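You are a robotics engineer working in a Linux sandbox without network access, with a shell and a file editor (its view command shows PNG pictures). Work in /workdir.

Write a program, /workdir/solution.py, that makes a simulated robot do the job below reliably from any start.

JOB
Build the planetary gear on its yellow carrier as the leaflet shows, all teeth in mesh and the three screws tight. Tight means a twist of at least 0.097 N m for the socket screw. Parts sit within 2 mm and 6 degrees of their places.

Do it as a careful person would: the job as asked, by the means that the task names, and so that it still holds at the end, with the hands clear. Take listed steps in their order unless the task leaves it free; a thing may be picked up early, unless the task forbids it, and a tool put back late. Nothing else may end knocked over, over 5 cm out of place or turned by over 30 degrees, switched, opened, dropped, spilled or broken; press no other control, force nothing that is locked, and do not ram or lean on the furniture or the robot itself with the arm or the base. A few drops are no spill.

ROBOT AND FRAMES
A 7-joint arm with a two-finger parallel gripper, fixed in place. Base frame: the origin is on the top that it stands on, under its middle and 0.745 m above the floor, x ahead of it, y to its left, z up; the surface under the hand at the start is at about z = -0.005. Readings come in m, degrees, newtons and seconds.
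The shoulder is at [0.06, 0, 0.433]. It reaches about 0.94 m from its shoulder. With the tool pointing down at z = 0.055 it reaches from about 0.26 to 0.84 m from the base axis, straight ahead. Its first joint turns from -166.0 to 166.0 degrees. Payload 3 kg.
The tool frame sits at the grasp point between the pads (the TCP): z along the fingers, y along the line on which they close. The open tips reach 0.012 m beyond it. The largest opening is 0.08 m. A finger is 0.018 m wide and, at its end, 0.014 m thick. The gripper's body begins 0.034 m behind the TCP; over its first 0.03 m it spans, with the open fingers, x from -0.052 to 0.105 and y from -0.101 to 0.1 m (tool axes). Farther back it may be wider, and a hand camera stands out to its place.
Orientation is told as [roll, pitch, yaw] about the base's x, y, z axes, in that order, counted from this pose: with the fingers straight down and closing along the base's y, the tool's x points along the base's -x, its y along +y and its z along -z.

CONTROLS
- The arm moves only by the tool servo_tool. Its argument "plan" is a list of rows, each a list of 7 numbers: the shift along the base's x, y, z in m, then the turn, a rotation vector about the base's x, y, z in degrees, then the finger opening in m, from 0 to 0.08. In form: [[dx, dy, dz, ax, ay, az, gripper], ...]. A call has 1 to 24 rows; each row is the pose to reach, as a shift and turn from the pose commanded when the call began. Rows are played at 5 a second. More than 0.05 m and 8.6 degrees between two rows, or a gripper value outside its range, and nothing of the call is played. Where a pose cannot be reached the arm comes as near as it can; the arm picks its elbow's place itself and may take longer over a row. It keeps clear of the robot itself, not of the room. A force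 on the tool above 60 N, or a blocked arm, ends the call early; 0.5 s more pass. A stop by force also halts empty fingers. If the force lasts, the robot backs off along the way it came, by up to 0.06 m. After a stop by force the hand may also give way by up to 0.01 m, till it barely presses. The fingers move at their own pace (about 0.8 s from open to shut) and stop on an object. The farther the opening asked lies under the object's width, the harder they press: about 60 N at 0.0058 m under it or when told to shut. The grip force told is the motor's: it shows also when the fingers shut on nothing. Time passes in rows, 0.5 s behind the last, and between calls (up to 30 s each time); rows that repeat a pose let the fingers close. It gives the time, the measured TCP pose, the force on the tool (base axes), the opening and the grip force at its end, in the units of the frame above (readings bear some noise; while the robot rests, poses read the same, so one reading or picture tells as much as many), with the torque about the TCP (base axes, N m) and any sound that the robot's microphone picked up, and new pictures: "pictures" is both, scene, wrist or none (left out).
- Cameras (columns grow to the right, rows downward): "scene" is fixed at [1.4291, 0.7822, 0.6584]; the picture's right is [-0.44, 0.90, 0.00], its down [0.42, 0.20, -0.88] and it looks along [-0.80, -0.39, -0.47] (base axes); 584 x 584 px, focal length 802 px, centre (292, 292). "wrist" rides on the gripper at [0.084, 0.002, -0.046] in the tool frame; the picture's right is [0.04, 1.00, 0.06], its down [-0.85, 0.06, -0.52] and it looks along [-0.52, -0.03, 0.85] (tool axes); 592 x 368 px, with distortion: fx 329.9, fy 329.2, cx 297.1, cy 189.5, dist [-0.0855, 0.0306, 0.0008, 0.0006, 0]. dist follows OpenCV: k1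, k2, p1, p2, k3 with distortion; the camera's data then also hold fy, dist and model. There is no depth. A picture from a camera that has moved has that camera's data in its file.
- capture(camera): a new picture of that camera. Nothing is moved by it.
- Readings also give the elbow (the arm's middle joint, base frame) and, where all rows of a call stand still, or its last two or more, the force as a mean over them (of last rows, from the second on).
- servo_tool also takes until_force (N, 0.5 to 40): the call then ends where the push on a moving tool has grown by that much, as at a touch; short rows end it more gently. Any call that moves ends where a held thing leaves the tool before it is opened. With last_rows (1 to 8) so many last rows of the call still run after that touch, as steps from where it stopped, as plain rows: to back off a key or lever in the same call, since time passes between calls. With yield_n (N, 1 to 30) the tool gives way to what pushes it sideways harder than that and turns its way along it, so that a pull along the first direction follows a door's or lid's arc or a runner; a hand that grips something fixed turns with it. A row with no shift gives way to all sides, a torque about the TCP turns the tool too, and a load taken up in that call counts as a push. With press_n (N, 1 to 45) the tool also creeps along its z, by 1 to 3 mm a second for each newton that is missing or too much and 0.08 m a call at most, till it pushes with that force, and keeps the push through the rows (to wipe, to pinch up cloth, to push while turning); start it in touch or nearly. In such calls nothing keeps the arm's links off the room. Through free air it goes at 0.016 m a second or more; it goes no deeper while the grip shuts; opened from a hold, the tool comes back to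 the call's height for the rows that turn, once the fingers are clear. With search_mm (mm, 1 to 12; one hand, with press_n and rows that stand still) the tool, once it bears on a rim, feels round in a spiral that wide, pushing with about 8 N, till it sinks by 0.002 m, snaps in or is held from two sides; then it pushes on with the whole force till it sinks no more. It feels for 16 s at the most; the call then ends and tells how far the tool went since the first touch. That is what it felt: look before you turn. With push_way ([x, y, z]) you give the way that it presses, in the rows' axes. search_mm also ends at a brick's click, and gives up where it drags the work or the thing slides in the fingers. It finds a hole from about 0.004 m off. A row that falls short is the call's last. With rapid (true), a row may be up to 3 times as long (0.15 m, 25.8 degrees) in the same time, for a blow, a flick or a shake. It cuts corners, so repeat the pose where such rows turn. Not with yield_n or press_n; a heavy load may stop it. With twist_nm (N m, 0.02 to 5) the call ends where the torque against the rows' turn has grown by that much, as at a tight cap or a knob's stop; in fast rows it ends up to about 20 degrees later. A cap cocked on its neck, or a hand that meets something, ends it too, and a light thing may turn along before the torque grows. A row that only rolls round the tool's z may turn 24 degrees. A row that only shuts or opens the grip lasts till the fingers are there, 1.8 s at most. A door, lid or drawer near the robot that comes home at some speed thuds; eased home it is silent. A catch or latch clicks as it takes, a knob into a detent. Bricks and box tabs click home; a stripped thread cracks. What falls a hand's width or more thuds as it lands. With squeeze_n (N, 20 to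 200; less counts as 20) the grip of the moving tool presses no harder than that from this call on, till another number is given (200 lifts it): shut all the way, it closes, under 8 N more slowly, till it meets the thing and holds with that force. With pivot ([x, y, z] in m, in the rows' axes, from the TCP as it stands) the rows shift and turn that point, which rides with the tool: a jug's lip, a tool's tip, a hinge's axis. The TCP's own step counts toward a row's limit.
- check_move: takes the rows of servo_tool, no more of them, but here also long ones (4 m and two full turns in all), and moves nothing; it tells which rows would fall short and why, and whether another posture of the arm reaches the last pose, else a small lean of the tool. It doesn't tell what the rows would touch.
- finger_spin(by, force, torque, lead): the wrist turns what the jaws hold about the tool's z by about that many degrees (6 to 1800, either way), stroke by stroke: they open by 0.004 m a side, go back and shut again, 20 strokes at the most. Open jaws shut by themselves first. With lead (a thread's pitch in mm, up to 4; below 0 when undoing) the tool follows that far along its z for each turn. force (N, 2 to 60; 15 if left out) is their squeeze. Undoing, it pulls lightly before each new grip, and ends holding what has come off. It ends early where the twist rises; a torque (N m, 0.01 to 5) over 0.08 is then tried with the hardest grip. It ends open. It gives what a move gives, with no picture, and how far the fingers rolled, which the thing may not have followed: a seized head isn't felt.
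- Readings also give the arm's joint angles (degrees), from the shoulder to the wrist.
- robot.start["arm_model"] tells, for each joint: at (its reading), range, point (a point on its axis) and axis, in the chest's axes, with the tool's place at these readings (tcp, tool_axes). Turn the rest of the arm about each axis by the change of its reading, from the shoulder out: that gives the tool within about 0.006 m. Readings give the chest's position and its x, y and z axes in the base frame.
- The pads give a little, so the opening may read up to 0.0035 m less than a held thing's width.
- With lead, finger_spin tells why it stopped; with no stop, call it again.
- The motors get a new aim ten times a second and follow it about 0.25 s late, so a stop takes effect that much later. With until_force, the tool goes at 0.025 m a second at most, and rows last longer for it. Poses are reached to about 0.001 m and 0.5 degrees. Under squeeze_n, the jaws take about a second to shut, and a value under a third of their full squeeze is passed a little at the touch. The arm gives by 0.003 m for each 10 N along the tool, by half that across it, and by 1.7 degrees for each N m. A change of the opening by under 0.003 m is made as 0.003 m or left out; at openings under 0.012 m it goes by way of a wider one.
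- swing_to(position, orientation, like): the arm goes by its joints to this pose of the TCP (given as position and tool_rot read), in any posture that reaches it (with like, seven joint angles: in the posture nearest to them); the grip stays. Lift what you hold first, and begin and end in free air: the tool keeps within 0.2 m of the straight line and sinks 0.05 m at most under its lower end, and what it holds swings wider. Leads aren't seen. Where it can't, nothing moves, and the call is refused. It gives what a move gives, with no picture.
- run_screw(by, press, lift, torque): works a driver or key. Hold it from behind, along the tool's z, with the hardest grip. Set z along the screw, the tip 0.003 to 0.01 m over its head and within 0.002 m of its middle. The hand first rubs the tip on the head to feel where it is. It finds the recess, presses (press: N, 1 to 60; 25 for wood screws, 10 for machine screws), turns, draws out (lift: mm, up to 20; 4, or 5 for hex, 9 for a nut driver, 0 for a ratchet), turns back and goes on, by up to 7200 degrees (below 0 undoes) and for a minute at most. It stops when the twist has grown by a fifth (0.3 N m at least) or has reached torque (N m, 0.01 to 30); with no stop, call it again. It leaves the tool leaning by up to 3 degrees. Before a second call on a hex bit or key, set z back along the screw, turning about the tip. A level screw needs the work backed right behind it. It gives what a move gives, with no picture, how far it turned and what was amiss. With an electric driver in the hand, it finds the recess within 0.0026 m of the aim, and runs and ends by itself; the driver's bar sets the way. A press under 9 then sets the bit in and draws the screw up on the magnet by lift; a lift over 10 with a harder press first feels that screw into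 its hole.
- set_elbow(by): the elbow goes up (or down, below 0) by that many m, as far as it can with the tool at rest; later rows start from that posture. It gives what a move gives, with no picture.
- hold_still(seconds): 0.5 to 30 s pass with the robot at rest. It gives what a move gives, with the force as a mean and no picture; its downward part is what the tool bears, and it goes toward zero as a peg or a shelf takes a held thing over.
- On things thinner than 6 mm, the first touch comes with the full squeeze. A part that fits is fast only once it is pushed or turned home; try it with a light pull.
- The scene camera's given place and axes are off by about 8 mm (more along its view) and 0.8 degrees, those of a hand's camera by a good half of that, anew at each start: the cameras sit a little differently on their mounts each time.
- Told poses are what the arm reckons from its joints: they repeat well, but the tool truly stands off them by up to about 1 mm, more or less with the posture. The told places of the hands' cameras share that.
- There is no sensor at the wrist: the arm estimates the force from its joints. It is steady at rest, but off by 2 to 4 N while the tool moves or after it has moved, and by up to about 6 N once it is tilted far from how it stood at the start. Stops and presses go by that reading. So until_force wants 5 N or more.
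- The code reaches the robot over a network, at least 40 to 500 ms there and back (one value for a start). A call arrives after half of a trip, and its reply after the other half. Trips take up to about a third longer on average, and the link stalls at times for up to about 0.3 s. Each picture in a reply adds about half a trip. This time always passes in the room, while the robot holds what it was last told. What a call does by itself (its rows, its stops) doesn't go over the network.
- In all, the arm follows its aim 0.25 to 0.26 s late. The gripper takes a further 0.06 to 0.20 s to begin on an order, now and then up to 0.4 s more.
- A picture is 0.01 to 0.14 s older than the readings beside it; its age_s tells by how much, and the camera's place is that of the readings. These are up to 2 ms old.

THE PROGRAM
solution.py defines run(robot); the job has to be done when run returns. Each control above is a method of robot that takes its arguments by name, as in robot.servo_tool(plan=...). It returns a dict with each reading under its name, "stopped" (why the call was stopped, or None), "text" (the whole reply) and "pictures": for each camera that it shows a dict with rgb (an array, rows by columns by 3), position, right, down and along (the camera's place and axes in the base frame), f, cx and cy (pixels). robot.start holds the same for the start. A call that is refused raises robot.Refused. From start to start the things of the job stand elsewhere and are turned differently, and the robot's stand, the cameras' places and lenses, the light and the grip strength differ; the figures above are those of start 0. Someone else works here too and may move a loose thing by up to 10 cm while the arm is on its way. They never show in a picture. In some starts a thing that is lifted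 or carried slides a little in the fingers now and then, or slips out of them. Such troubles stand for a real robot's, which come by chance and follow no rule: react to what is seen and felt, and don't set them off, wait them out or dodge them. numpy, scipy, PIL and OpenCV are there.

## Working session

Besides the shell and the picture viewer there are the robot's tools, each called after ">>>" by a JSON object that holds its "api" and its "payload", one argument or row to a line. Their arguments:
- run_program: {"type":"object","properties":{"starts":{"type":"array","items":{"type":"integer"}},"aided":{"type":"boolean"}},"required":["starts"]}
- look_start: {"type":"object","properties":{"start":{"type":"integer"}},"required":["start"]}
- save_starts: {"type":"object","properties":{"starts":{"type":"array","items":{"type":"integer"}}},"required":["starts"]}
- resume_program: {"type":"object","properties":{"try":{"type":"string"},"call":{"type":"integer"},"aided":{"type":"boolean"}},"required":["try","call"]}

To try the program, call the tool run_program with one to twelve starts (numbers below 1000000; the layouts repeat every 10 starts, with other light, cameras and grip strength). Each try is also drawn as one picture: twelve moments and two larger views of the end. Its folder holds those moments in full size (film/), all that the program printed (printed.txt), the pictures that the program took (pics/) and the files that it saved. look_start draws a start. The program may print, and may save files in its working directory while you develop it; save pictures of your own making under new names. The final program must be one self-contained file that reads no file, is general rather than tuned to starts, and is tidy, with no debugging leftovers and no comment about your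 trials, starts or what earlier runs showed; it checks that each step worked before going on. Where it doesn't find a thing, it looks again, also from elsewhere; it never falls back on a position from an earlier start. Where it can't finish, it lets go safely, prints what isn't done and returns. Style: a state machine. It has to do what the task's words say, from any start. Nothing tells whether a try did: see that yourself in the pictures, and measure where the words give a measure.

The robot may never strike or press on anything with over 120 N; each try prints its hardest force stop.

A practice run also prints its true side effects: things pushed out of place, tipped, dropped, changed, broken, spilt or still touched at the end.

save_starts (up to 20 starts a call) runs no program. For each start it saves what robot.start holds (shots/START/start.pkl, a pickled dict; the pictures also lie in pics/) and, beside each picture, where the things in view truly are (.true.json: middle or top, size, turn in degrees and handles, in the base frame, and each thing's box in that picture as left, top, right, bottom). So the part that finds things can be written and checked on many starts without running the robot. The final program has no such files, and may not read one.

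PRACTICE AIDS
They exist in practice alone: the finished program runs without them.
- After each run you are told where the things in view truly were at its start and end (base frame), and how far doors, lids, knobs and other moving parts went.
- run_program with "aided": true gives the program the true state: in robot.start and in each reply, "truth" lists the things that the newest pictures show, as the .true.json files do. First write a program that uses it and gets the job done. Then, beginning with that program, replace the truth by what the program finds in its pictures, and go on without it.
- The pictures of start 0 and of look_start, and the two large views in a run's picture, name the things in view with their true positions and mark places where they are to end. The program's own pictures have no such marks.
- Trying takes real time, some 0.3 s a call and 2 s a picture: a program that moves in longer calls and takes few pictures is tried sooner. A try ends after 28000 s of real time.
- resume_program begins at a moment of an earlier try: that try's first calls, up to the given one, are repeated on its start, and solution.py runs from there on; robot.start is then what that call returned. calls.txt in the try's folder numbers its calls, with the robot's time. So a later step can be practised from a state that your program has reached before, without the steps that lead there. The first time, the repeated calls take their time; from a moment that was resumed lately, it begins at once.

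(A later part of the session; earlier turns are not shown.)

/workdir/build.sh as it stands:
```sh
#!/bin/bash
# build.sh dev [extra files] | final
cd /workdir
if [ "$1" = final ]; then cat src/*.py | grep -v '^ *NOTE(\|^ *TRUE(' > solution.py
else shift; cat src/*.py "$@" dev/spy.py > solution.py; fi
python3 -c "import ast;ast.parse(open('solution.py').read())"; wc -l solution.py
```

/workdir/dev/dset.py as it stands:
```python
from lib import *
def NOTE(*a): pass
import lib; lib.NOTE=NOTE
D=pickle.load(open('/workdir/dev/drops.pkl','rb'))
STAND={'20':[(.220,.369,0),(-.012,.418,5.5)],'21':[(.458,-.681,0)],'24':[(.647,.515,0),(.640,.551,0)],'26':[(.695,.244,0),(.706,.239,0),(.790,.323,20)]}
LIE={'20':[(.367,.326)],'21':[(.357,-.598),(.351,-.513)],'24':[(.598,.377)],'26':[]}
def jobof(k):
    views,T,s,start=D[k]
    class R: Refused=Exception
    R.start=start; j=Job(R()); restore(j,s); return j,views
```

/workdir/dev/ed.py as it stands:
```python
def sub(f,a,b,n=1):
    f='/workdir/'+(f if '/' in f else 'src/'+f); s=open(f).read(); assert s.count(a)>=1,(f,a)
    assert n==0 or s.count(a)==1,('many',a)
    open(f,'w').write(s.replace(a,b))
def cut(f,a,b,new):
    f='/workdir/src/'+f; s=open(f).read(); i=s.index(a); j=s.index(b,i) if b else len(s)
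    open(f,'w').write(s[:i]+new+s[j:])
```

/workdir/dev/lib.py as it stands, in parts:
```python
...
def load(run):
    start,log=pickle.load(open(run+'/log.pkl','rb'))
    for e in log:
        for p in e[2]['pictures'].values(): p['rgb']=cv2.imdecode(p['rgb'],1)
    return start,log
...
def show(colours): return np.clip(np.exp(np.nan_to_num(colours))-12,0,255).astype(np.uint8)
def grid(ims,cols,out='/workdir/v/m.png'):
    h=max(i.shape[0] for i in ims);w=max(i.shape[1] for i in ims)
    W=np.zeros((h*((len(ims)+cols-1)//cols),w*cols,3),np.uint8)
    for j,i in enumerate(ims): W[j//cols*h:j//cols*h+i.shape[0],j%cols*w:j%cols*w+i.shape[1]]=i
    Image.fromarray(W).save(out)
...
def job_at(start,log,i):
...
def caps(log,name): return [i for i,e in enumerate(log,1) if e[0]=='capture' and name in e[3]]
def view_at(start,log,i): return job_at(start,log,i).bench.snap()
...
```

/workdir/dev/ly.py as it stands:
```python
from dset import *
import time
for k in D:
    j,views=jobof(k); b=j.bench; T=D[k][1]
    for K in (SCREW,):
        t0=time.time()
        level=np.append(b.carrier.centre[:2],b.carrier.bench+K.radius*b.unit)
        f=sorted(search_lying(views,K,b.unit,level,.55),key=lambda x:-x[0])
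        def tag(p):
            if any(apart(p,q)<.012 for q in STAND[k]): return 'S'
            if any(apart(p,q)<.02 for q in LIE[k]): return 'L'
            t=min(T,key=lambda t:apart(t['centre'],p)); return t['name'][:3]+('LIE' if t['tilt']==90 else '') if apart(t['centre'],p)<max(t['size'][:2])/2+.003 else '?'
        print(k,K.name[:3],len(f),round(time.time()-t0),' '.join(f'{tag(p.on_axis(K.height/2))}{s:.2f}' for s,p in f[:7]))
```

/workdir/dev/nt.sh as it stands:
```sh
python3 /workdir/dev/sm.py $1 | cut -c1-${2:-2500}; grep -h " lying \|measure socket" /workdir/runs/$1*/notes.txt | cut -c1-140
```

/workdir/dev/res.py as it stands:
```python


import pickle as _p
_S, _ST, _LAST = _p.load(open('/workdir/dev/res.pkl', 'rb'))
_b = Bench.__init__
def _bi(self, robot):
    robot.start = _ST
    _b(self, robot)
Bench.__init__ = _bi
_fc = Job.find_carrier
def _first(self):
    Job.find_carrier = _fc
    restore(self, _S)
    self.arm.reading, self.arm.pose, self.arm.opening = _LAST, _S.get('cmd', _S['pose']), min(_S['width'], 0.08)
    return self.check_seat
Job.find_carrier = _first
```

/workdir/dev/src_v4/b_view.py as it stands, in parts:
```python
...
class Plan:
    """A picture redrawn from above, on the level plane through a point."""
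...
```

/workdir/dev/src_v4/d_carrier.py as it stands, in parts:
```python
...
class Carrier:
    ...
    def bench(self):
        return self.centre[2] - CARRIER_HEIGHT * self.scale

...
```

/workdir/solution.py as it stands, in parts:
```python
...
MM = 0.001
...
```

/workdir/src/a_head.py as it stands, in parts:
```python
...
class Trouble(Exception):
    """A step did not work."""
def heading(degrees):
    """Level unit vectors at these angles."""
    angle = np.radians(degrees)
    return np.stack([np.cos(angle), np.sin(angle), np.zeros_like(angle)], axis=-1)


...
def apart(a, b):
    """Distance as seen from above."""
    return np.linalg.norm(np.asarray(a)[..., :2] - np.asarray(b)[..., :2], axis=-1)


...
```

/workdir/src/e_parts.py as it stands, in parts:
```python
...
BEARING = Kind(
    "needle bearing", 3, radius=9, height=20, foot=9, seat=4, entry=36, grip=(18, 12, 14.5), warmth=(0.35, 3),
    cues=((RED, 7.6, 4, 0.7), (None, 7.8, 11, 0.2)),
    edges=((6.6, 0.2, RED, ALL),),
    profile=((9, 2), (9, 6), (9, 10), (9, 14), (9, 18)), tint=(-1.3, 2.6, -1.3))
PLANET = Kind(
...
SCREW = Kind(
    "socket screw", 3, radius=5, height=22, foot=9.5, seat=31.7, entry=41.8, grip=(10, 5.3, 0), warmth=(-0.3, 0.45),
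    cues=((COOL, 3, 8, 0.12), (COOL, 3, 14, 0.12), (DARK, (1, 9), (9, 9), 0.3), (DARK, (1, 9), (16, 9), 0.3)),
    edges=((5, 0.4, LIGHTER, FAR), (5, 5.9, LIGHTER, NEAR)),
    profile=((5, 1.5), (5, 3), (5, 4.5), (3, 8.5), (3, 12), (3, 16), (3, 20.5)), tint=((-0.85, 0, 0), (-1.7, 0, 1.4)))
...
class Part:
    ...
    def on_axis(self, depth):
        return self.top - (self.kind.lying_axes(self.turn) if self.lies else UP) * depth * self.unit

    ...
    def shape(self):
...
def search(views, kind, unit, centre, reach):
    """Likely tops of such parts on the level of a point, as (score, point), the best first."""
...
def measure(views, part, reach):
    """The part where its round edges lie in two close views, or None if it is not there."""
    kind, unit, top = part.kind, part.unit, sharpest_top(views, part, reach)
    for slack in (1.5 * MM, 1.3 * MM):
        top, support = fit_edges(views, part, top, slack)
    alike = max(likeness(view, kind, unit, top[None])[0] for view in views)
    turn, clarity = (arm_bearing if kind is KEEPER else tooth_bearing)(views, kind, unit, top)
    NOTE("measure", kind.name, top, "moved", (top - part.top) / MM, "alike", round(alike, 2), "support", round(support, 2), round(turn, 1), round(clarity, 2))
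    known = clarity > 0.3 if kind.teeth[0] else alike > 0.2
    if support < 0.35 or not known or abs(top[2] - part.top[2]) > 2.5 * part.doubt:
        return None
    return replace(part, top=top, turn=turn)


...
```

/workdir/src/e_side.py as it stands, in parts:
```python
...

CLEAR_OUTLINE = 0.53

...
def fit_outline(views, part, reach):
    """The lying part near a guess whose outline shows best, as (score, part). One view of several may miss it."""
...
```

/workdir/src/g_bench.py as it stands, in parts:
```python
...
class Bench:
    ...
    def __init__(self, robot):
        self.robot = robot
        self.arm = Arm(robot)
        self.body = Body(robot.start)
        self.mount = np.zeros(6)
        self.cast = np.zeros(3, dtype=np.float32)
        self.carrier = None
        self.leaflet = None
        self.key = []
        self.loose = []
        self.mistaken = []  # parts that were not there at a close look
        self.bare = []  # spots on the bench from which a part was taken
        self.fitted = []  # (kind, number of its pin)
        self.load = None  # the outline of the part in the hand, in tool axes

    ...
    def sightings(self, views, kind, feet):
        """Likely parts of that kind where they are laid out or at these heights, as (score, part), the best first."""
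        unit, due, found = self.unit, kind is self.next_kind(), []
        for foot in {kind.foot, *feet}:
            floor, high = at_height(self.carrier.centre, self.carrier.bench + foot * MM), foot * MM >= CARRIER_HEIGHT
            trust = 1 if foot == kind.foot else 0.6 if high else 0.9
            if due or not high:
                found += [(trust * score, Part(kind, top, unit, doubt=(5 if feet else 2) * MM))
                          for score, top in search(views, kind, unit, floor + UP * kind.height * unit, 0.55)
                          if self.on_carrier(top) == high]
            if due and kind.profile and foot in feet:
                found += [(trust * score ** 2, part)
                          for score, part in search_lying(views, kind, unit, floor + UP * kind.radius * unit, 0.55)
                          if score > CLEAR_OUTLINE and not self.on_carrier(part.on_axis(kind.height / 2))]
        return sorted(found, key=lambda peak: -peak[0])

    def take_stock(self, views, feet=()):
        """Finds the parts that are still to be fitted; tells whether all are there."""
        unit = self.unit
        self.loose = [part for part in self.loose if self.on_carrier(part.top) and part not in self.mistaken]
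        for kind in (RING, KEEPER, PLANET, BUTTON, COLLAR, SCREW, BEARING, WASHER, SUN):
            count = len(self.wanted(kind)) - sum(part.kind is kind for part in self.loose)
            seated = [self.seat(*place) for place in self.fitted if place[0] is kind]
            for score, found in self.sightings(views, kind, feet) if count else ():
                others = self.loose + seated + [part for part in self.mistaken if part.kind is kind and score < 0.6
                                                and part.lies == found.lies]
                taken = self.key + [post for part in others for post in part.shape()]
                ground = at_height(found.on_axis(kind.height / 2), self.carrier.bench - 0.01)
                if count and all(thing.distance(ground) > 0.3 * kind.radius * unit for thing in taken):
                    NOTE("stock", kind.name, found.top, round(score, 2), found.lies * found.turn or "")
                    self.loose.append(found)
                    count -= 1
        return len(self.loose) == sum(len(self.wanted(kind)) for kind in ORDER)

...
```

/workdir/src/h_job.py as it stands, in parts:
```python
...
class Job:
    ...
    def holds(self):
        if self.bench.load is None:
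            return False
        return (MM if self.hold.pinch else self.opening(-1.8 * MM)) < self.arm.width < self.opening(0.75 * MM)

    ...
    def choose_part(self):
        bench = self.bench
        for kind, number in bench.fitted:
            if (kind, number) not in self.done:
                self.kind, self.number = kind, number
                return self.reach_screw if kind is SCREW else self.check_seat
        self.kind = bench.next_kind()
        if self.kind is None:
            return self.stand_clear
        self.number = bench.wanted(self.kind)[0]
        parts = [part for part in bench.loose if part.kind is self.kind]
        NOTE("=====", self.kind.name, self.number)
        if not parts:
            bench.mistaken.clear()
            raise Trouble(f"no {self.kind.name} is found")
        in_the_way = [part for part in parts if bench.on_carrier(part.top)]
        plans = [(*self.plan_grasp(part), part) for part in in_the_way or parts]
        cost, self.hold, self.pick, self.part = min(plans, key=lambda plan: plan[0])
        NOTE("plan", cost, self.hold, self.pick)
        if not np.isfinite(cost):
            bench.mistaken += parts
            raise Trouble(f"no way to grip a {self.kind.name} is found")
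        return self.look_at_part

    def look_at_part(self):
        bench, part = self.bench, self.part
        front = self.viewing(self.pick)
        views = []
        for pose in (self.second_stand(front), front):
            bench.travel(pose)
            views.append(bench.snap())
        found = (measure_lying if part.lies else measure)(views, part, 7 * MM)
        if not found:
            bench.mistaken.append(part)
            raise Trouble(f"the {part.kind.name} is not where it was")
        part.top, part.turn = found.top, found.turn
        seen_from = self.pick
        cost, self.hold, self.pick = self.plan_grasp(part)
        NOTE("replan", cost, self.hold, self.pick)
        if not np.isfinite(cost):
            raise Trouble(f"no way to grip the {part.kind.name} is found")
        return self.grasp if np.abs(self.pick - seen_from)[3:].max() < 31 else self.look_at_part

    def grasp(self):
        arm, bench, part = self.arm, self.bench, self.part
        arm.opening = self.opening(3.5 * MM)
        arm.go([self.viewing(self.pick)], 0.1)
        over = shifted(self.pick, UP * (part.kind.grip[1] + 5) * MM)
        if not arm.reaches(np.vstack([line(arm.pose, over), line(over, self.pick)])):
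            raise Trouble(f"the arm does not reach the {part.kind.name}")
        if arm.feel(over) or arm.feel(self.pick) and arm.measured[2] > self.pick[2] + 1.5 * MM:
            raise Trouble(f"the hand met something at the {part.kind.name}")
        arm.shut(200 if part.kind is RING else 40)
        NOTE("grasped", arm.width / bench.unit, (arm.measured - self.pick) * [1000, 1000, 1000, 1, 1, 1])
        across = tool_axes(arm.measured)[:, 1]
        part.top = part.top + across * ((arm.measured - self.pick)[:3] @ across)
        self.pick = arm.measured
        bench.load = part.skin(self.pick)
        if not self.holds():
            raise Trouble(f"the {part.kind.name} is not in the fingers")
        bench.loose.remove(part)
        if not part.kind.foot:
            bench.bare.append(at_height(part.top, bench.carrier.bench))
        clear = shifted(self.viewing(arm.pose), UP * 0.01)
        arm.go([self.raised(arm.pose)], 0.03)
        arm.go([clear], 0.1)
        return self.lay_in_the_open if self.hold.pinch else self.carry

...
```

View /workdir/v/m.png

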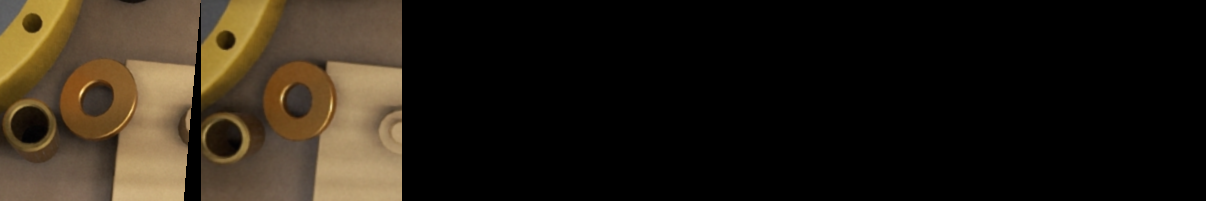

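```bash
cd /workdir && python3 - <<'EOF'
import glob,re,numpy as np,collections
D=collections.defaultdict(list)
for d in sorted(glob.glob('/workdir/runs/0[234][0178]_*')):
    try: L=open(d+'/notes.txt').read().split('\n')
    except: continue
    last=None
    for l in L:
        m=re.search(r'measure (\w+ \w+).*alike (\S+) support (\S+)',l)
        if m: last=m
        if 'TROUBLE' in l: last=None
        if ' fitting ' in l and last: D[last[1]].append((float(last[2]),float(last[3]))); last=None
for k,v in D.items(): print(k,len(v),sorted(v)[:4],sorted(v,key=lambda x:x[1])[:3])
EOF
```

```text
thrust button 40 [(1.0, 0.58), (1.0, 0.81), (1.0, 0.83), (1.0, 0.83)] [(1.0, 0.58), (1.0, 0.81), (1.0, 0.83)]
thrust washer 120 [(0.28, 0.93), (0.54, 0.92), (0.69, 1.06), (0.79, 0.71)] [(0.79, 0.71), (1.0, 0.78), (1.0, 0.79)]
needle bearing 117 [(0.8, 1.0), (0.86, 0.75), (0.86, 1.0), (0.87, 0.57)] [(0.95, 0.5), (1.0, 0.53), (0.87, 0.57)]
planet gear 112 [(0.5, 1.1), (0.51, 1.03), (0.54, 1.15), (0.6, 1.19)] [(1.0, 0.64), (0.98, 0.78), (0.88, 0.81)]
sun gear 36 [(0.32, 1.06), (0.34, 1.6), (0.37, 1.42), (0.52, 1.61)] [(0.32, 1.06), (0.62, 1.35), (0.83, 1.36)]
ring gear 36 [(0.74, 0.6), (0.81, 0.61), (0.86, 0.68), (0.86, 0.69)] [(0.96, 0.46), (1.0, 0.5), (0.97, 0.53)]
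spacer collar 110 [(0.66, 0.99), (0.75, 0.93), (0.84, 0.85), (0.84, 0.9)] [(0.85, 0.36), (1.0, 0.53), (1.0, 0.56)]
keeper plate 37 [(0.71, 0.54), (1.0, 0.5), (1.0, 0.9), (1.0, 0.92)] [(1.0, 0.5), (0.71, 0.54), (1.0, 0.9)]
socket screw 109 [(0.77, 0.79), (0.78, 0.83), (0.84, 0.68), (0.86, 0.81)] [(1.0, 0.39), (0.88, 0.39), (1.0, 0.44)]
```

```bash
cd /workdir && cat > dev/x.py <<'EOF'
from ed import *
sub('e_parts.py','else alike > 0.2','else alike * support > 0.22')
sub('g_bench.py','''        return sorted(found, key=lambda peak: -peak[0])
''','''        return sorted([(score * 0.6 ** self.letdowns(part), part) for score, part in found], key=lambda peak: -peak[0])

    def letdowns(self, part):
        """How often a sighting like this one has come to nothing."""
        return sum(other.kind is part.kind and other.lies == part.lies and apart(other.top, part.top) < 0.012
                   for other in self.mistaken)
''')
sub('g_bench.py','''                others = self.loose + seated + [part for part in self.mistaken if part.kind is kind and score < 0.6
                                                and part.lies == found.lies]
                taken = self.key + [post for part in others for post in part.shape()]
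''','''                taken = self.key + [post for part in self.loose + seated for post in part.shape()]
''')
sub('g_bench.py','# parts that were not there at a close look','# parts that were not there at a close look, or could not be gripped')
sub('h_job.py','''            bench.mistaken.clear()
''','')
sub('h_job.py','''        if not self.holds():
            raise Trouble(f"the {part.kind.name} is not in the fingers")''','''        if not self.holds():
            bench.mistaken.append(part)
            raise Trouble(f"the {part.kind.name} is not in the fingers")''')
EOF
python3 dev/x.py; sed -n '869,871p' runs/055_start20/calls.txt; python3 dev/mkres.py 055_start20 578 check_seat && ./build.sh dev dev/res.py
```

```text
869 1654.6 s servo_tool
870 1654.9 s capture
871 1657.0 s servo_tool
2011 solution.py
```

>>> {"api": "resume_program", "payload": {
  "try": "055_start20",
  "call": 870
}}

```text
start 20: the program ran to its end; ended at 2845 s after 615 calls; force stops 0; side effects: none; picture: runs/057_start20/film.png
truly, at the start (base frame, m): thrust washer middle [0.55, 0.44, 0.015], turned 28.0 degrees; thrust washer middle [0.554, 0.387, 0.015], turned -168.0 degrees; thrust washer middle [0.56, 0.333, 0.015], turned 165.0 degrees; needle bearing middle [0.615, 0.455, 0.014], turned 150.0 degrees; needle bearing middle [0.617, 0.409, 0.014], turned 81.0 degrees; needle bearing middle [0.624, 0.326, 0.014], turned -177.0 degrees; planet gear middle [0.661, 0.454, 0.014], turned -62.0 degrees; planet gear middle [0.68, 0.4, 0.014], turned -21.0 degrees; planet gear middle [0.667, 0.338, 0.014], turned 127.0 degrees; spacer collar middle [0.736, 0.46, 0.017], turned -174.0 degrees; spacer collar middle [0.742, 0.406, 0.017], turned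 -89.0 degrees; spacer collar middle [0.747, 0.353, 0.017], turned 156.0 degrees; thrust button middle [0.577, 0.196, -0.001], turned -170.0 degrees; sun gear middle [0.663, 0.203, 0.028], turned 165.0 degrees; ring gear middle [0.216, 0.34, 0.008], turned -161.0 degrees; keeper plate middle [0.226, 0.187, 0.007], turned -178.0 degrees
truly, at the end (base frame, m): thrust washer middle [0.45, 0.223, 0.018], turned 37.0 degrees; thrust washer middle [0.46, 0.285, 0.018], turned 177.0 degrees; thrust washer middle [0.402, 0.263, 0.018], turned -12.0 degrees; needle bearing middle [0.46, 0.284, 0.031], turned -16.0 degrees; needle bearing middle [0.631, 0.24, 0.004], turned -64.0 degrees; needle bearing middle [0.45, 0.223, 0.031], turned -175.0 degrees; planet gear middle [0.654, 0.444, 0.014], turned -63.0 degrees; planet gear middle [0.681, 0.4, 0.014], turned -22.0 degrees; planet gear middle [0.668, 0.339, 0.014], turned 127.0 degrees; spacer collar middle [0.737, 0.46, 0.017], turned -174.0 degrees; spacer collar middle [0.742, 0.407, 0.017], turned -89.0 degrees; spacer collar middle [0.536, 0.265, -0.001], turned 158.0 degrees; thrust button middle [0.437, 0.256, 0.016], turned -125.0 degrees; sun gear middle [0.561, 0.242, 0.028], turned 168.0 degrees; ring gear middle [0.216, 0.34, 0.008], turned -161.0 degrees; keeper plate middle [0.226, 0.187, 0.007], turned -178.0 degrees
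Not done, because the needle bearing is not where it was: 1 x needle bearing not fitted; 3 x planet gear not fitted; 1 x sun gear not fitted; 1 x ring gear not fitted; 3 x spacer collar not fitted; 1 x keeper plate not fitted; 3 x socket screw not tight
```

```bash
cd /workdir; bash dev/nt.sh 057
```

```text
## 057_start20 Not done, because the needle bearing is not where it was: 1 x needle bearing not fitted; 3 x planet gear not fitted; 1 x sun gear not fitted; 1 x ring
[45]bearing1 !!45 no way to grip a needle bearing is found | [93]bearing1 z-11.2,a0.5,s0.3 !!99 the needle bearing is not where it was | [181]bearing2 !!187 the needle bearing is not where it was | [232]bearing2 !!238 the needle bearing is not where it was | [283]bearing2 !!283 no way to grip a needle bearing is found | [328]bearing2 !!328 no way to grip a needle bearing is found | [373]bearing2 !!373 no way to grip a needle bearing is found | [419]bearing2 !!425 the needle bearing is not where it was | [467]bearing2 !!467 no way to grip a needle bearing is found | [513]bearing2 !!519 the needle bearing is not where it was | [564]bearing2 !!564 no way to grip a needle bearing is found | [606]bearing2 z-13.6,a0.3,s0.2 !!612 the needle bearing is not where it was
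187 lying needle bearing [0.6212 0.2362 0.0049] moved [-18.99 -7.665 -0.48 ] 564.0 0.4
238 lying needle bearing [0.6214 0.2363 0.0046] moved [-0.6 0.2 -0.6] 205.4 0.41
425 lying needle bearing [0.6218 0.2363 0.0053] moved [0.698 0.7877 0. ] 565.4 0.44
519 lying needle bearing [0.6401 0.2455 0.0047] moved [-0.0325 0.4325 -0.6 ] 383.4 0.5
```

```bash
cd /workdir && grep "stock needle" runs/057_start20/notes.txt | awk '$1>180' | cut -d' ' -f1,5- | tr '\n' ';' | cut -c1-900; cat > dev/x.py <<'EOF'
from lib import *
start,log=load('runs/057_start20'); ims=[]
p=np.array([.631,.24,.005]); c=caps(log,'look_at_part')
for n in (187,238,425,519):
    vs=[view_at(start,log,i) for i in c[c.index(n)-1:c.index(n)+1]]; u=job_at(start,log,n).bench.unit
    ims+=[show(Plan(v,p,0.022,0.0003).colours+.2) for v in vs]; out=[]
    for t in ((-1.3,2.6,-1.3),(0,1.2,-2),(-1,2.4,-2),((-1.3,2.6,-1.3),(0,0,-1))):
        K=replace(BEARING,tint=t); s,f=fit_outline(vs,Part(K,p+heading(25.)*.01,u,25.,lies=True),.007); out.append(f'{s:.2f} {(f.on_axis(10)*1000).round(1)} {f.turn%180:.0f}')
    print(out)
grid(ims,8)
EOF
python3 dev/x.py; sed -i 's/for K in (SCREW,):/for K in [replace(BEARING,tint=t) for t in ((0,1.2,-2),(-1,2.4,-2))]:/' dev/ly.py; python3 dev/ly.py
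```

```text
211 [0.6221 0.2358 0.0054] 0.36 567.0;232 [0.622 0.2361 0.0052] 0.31 205.4;262 [0.0248 0.2964 0.017 ] 0.45 ;283 [0.381 0.3227 0.017 ] 0.21 ;307 [0.0251 0.2966 0.017 ] 0.47 ;328 [0.0063 0.1991 0.026 ] 0.21 ;352 [0.5188 0.2279 0.017 ] 0.2 ;373 [0.5176 0.2279 0.017 ] 0.21 ;397 [0.6211 0.2355 0.0053] 0.2 209.0;419 [0.6211 0.2355 0.0053] 0.2 569.0;449 [0.5209 0.2228 0.026 ] 0.12 ;467 [0.0021 0.214 0.026 ] 0.28 ;491 [0.025 0.2965 0.017 ] 0.47 ;513 [0.6402 0.2451 0.0053] 0.2 385.6;543 [0.6601 0.4179 0.026 ] 0.25 ;564 [0.0076 0.2804 0.026 ] 0.24 ;588 [0.5261 0.2373 0.026 ] 0.27 ;606 [0.7261 0.446 0.026 ] 0.28 ;
['0.41 [630.9 240.5   4.9] 24', '0.61 [630.9 240.6   4.7] 25', '0.59 [630.9 240.6   4.7] 25', '0.57 [630.8 240.5   4.7] 26']
['0.43 [631.1 241.    4.4] 26', '0.77 [631.8 241.2   4.1] 27', '0.75 [629.9 240.6   5.2] 27', '0.74 [629.6 240.4   5.2] 26']
['0.44 [631.2 240.8   5.2] 26', '0.78 [630.9 241.    5. ] 24', '0.73 [631.  240.9   4.9] 23', '0.63 [630.7 240.8   5. ] 23']
['0.51 [630.5 241.5   4.4] 24', '0.83 [630.9 241.4   5. ] 23', '0.78 [630.7 241.5   4.8] 24', '0.68 [630.9 241.5   4.7] 25']
20 nee 40 5 neeLIE0.83 ?0.69 nee0.67 ?0.61 ?0.61 nee0.61 ?0.61
20 nee 40 5 neeLIE0.83 ?0.63 nee0.61 ?0.60 nee0.59 ?0.59 ?0.57
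21 nee 39 4 nee0.83 nee0.83 nee0.81 nee0.81 ?0.68 ?0.53 ?0.51
21 nee 40 5 nee0.82 nee0.82 nee0.77 nee0.77 ?0.58 pla0.47 ?0.44
24 nee 40 4 nee0.91 nee0.86 ?0.84 nee0.82 ?0.70 ?0.67 ?0.67
24 nee 39 5 nee0.93 nee0.84 nee0.80 ?0.78 ?0.67 ?0.65 ?0.64
26 nee 40 4 ?0.84 neeLIE0.78 nee0.72 ?0.70 ?0.69 ?0.69 ?0.68
26 nee 40 4 neeLIE0.87 ?0.81 nee0.70 ?0.69 ?0.69 ?0.68 ?0.67
```

View /workdir/v/m.png

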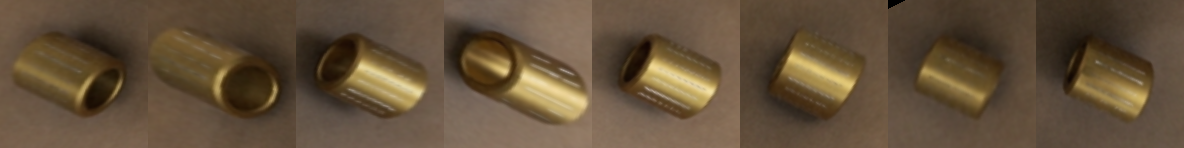

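```bash
cd /workdir && sed -i 's/tint=(-1.3, 2.6, -1.3)/tint=(-1.2, 2.6, -1.8)/' src/e_parts.py && sed -i 's/CLEAR_OUTLINE = 0.53/CLEAR_OUTLINE = 0.45/' src/e_side.py && python3 dev/mkres.py 057_start20 181 choose_part && ./build.sh dev dev/res.py; sed -n 1051p runs/057_start20/calls.txt
```

```text
2011 solution.py
1051 1983.7 s servo_tool
```

>>> {"api": "resume_program", "payload": {
  "try": "057_start20",
  "call": 1051
}}

```text
start 20: the program ran to its end; ended at 3528 s after 706 calls; force stops 0; side effects: none; picture: runs/058_start20/film.png
truly, at the start (base frame, m): thrust washer middle [0.55, 0.44, 0.015], turned 28.0 degrees; thrust washer middle [0.554, 0.387, 0.015], turned -168.0 degrees; thrust washer middle [0.56, 0.333, 0.015], turned 165.0 degrees; needle bearing middle [0.615, 0.455, 0.014], turned 150.0 degrees; needle bearing middle [0.617, 0.409, 0.014], turned 81.0 degrees; needle bearing middle [0.624, 0.326, 0.014], turned -177.0 degrees; planet gear middle [0.661, 0.454, 0.014], turned -62.0 degrees; planet gear middle [0.68, 0.4, 0.014], turned -21.0 degrees; planet gear middle [0.667, 0.338, 0.014], turned 127.0 degrees; spacer collar middle [0.736, 0.46, 0.017], turned -174.0 degrees; spacer collar middle [0.742, 0.406, 0.017], turned -89.0 degrees; spacer collar middle [0.747, 0.353, 0.017], turned 156.0 degrees; thrust button middle [0.577, 0.196, -0.001], turned -170.0 degrees; sun gear middle [0.663, 0.203, 0.028], turned 165.0 degrees; ring gear middle [0.216, 0.34, 0.008], turned -161.0 degrees; keeper plate middle [0.226, 0.187, 0.007], turned -178.0 degrees
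truly, at the end (base frame, m): planet gear middle [0.449, 0.223, 0.031], turned -70.0 degrees; planet gear middle [0.402, 0.262, 0.031], turned -72.0 degrees; planet gear middle [0.46, 0.284, 0.031], turned 121.0 degrees; spacer collar middle [0.45, 0.223, 0.046], turned -86.0 degrees; spacer collar middle [0.459, 0.284, 0.046], turned -164.0 degrees; sun gear middle [0.437, 0.256, 0.053], turned 171.0 degrees; ring gear middle [0.437, 0.257, 0.029], turned -177.0 degrees; keeper plate middle [0.44, 0.248, 0.062], turned -159.0 degrees; socket screw middle [0.459, 0.284, 0.055], turned -92.0 degrees; socket screw middle [0.401, 0.262, 0.055], turned 149.0 degrees; socket screw middle [0.449, 0.223, 0.055], turned 8.0 degrees; planet carrier middle [0.437, 0.256, 0.025], turned -159.0 degrees; leaflet middle [0.445, -0.02, 0.121], turned 159.0 degrees; gear parts board middle [0.649, 0.397, 0.005], turned -174.0 degrees; key block middle [0.014, 0.352, 0.021], turned -159.0 degrees
```

```bash
cd /workdir; bash dev/nt.sh 058
```

```text
## 058_start20 
[11]bearing2 p-12 i2.3 seat-0.2 | [571]screw2 z-10.3,a0.7,s0.4 p-6 !!582 the socket screw is not in the fingers | [611]screw2 p-6 i3.2 k-0.2 p6.6 p0.1 t10x0:0.0
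17 lying needle bearing [0.6407 0.2456 0.0054] moved [0.4752 1.744 0. ] 746.0 0.51
373 measure socket screw [0.2207 0.3696 0.0187] moved [ 0.6164 1.826 -0.4218] alike 1.0 support 0.78 0.0 1.0
478 measure socket screw [-0.0108 0.4184 0.0268] moved [-0.8499 -0.6449 -1.745] alike 1.0 support 0.82 0.0 1.0
577 measure socket screw [0.3639 0.334 0.0088] moved [ -7.376 1.262 -10.27] alike 0.69 support 0.39 0.0 1.0
617 lying socket screw [0.3714 0.338 0.0018] moved [ 0.1168 0.033 -0.42 ] 136.6 0.8
```

```bash
cd /workdir && cat > dev/x.py <<'EOF'
from ed import *
sub('h_job.py','''        if not found:
            bench.mistaken''','''        if not found or found.on_axis(part.kind.height)[2] < bench.carrier.bench - 4 * MM:
            bench.mistaken''')
sub('e_side.py','CLEAR_OUTLINE = 0.45','CLEAR_OUTLINE = 0.42')
EOF
python3 dev/x.py; ./build.sh final; awk 'length>120{print NR": "$0}' solution.py; python3 - <<'EOF'
import glob,re
v=[]
for f in glob.glob('/workdir/runs/0[34][0178]_*/notes.txt'):
    t=open(f).read(); m=re.search(r'calibrated.*centre=array\(\[(.*?)\]\), turn=\S+, scale=([\d.]+)',t)
    if not m: continue
    sc=float(m[2]); b=float(m[1].split(',')[2])-.02*sc
    for k,h in (('thrust button',8),('sun gear',62.5),('ring gear',24),('keeper plate',22)):
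        for x in re.findall(r'measure '+k+r' \[(.*?)\]',t): v.append((round((float(x.split()[2])-b)*1000-h*sc,1),k[:4]))
print(sorted(v)[:8])
EOF
```

```text
1889 solution.py
1826:         for spot in sorted(bench.bare, key=bench.room_at, reverse=True) if lies or kind.foot and kind is not SCREW else ():
[(-1.4, 'sun '), (-1.1, 'sun '), (-1.0, 'sun '), (-1.0, 'thru'), (-1.0, 'thru'), (-1.0, 'thru'), (-1.0, 'thru'), (-0.9, 'sun ')]
```

```bash
cd /workdir && cat > dev/x.py <<'EOF'
from ed import *
sub('h_job.py','''        for spot in sorted(bench.bare, key=bench.room_at, reverse=True) if lies or kind.foot and kind is not SCREW else ():
''','''        spots = bench.bare if lies or kind.foot and kind is not SCREW else ()
        for spot in sorted(spots, key=bench.room_at, reverse=True):
''')
EOF
python3 dev/x.py; ./build.sh dev
```

```text
1996 solution.py
```

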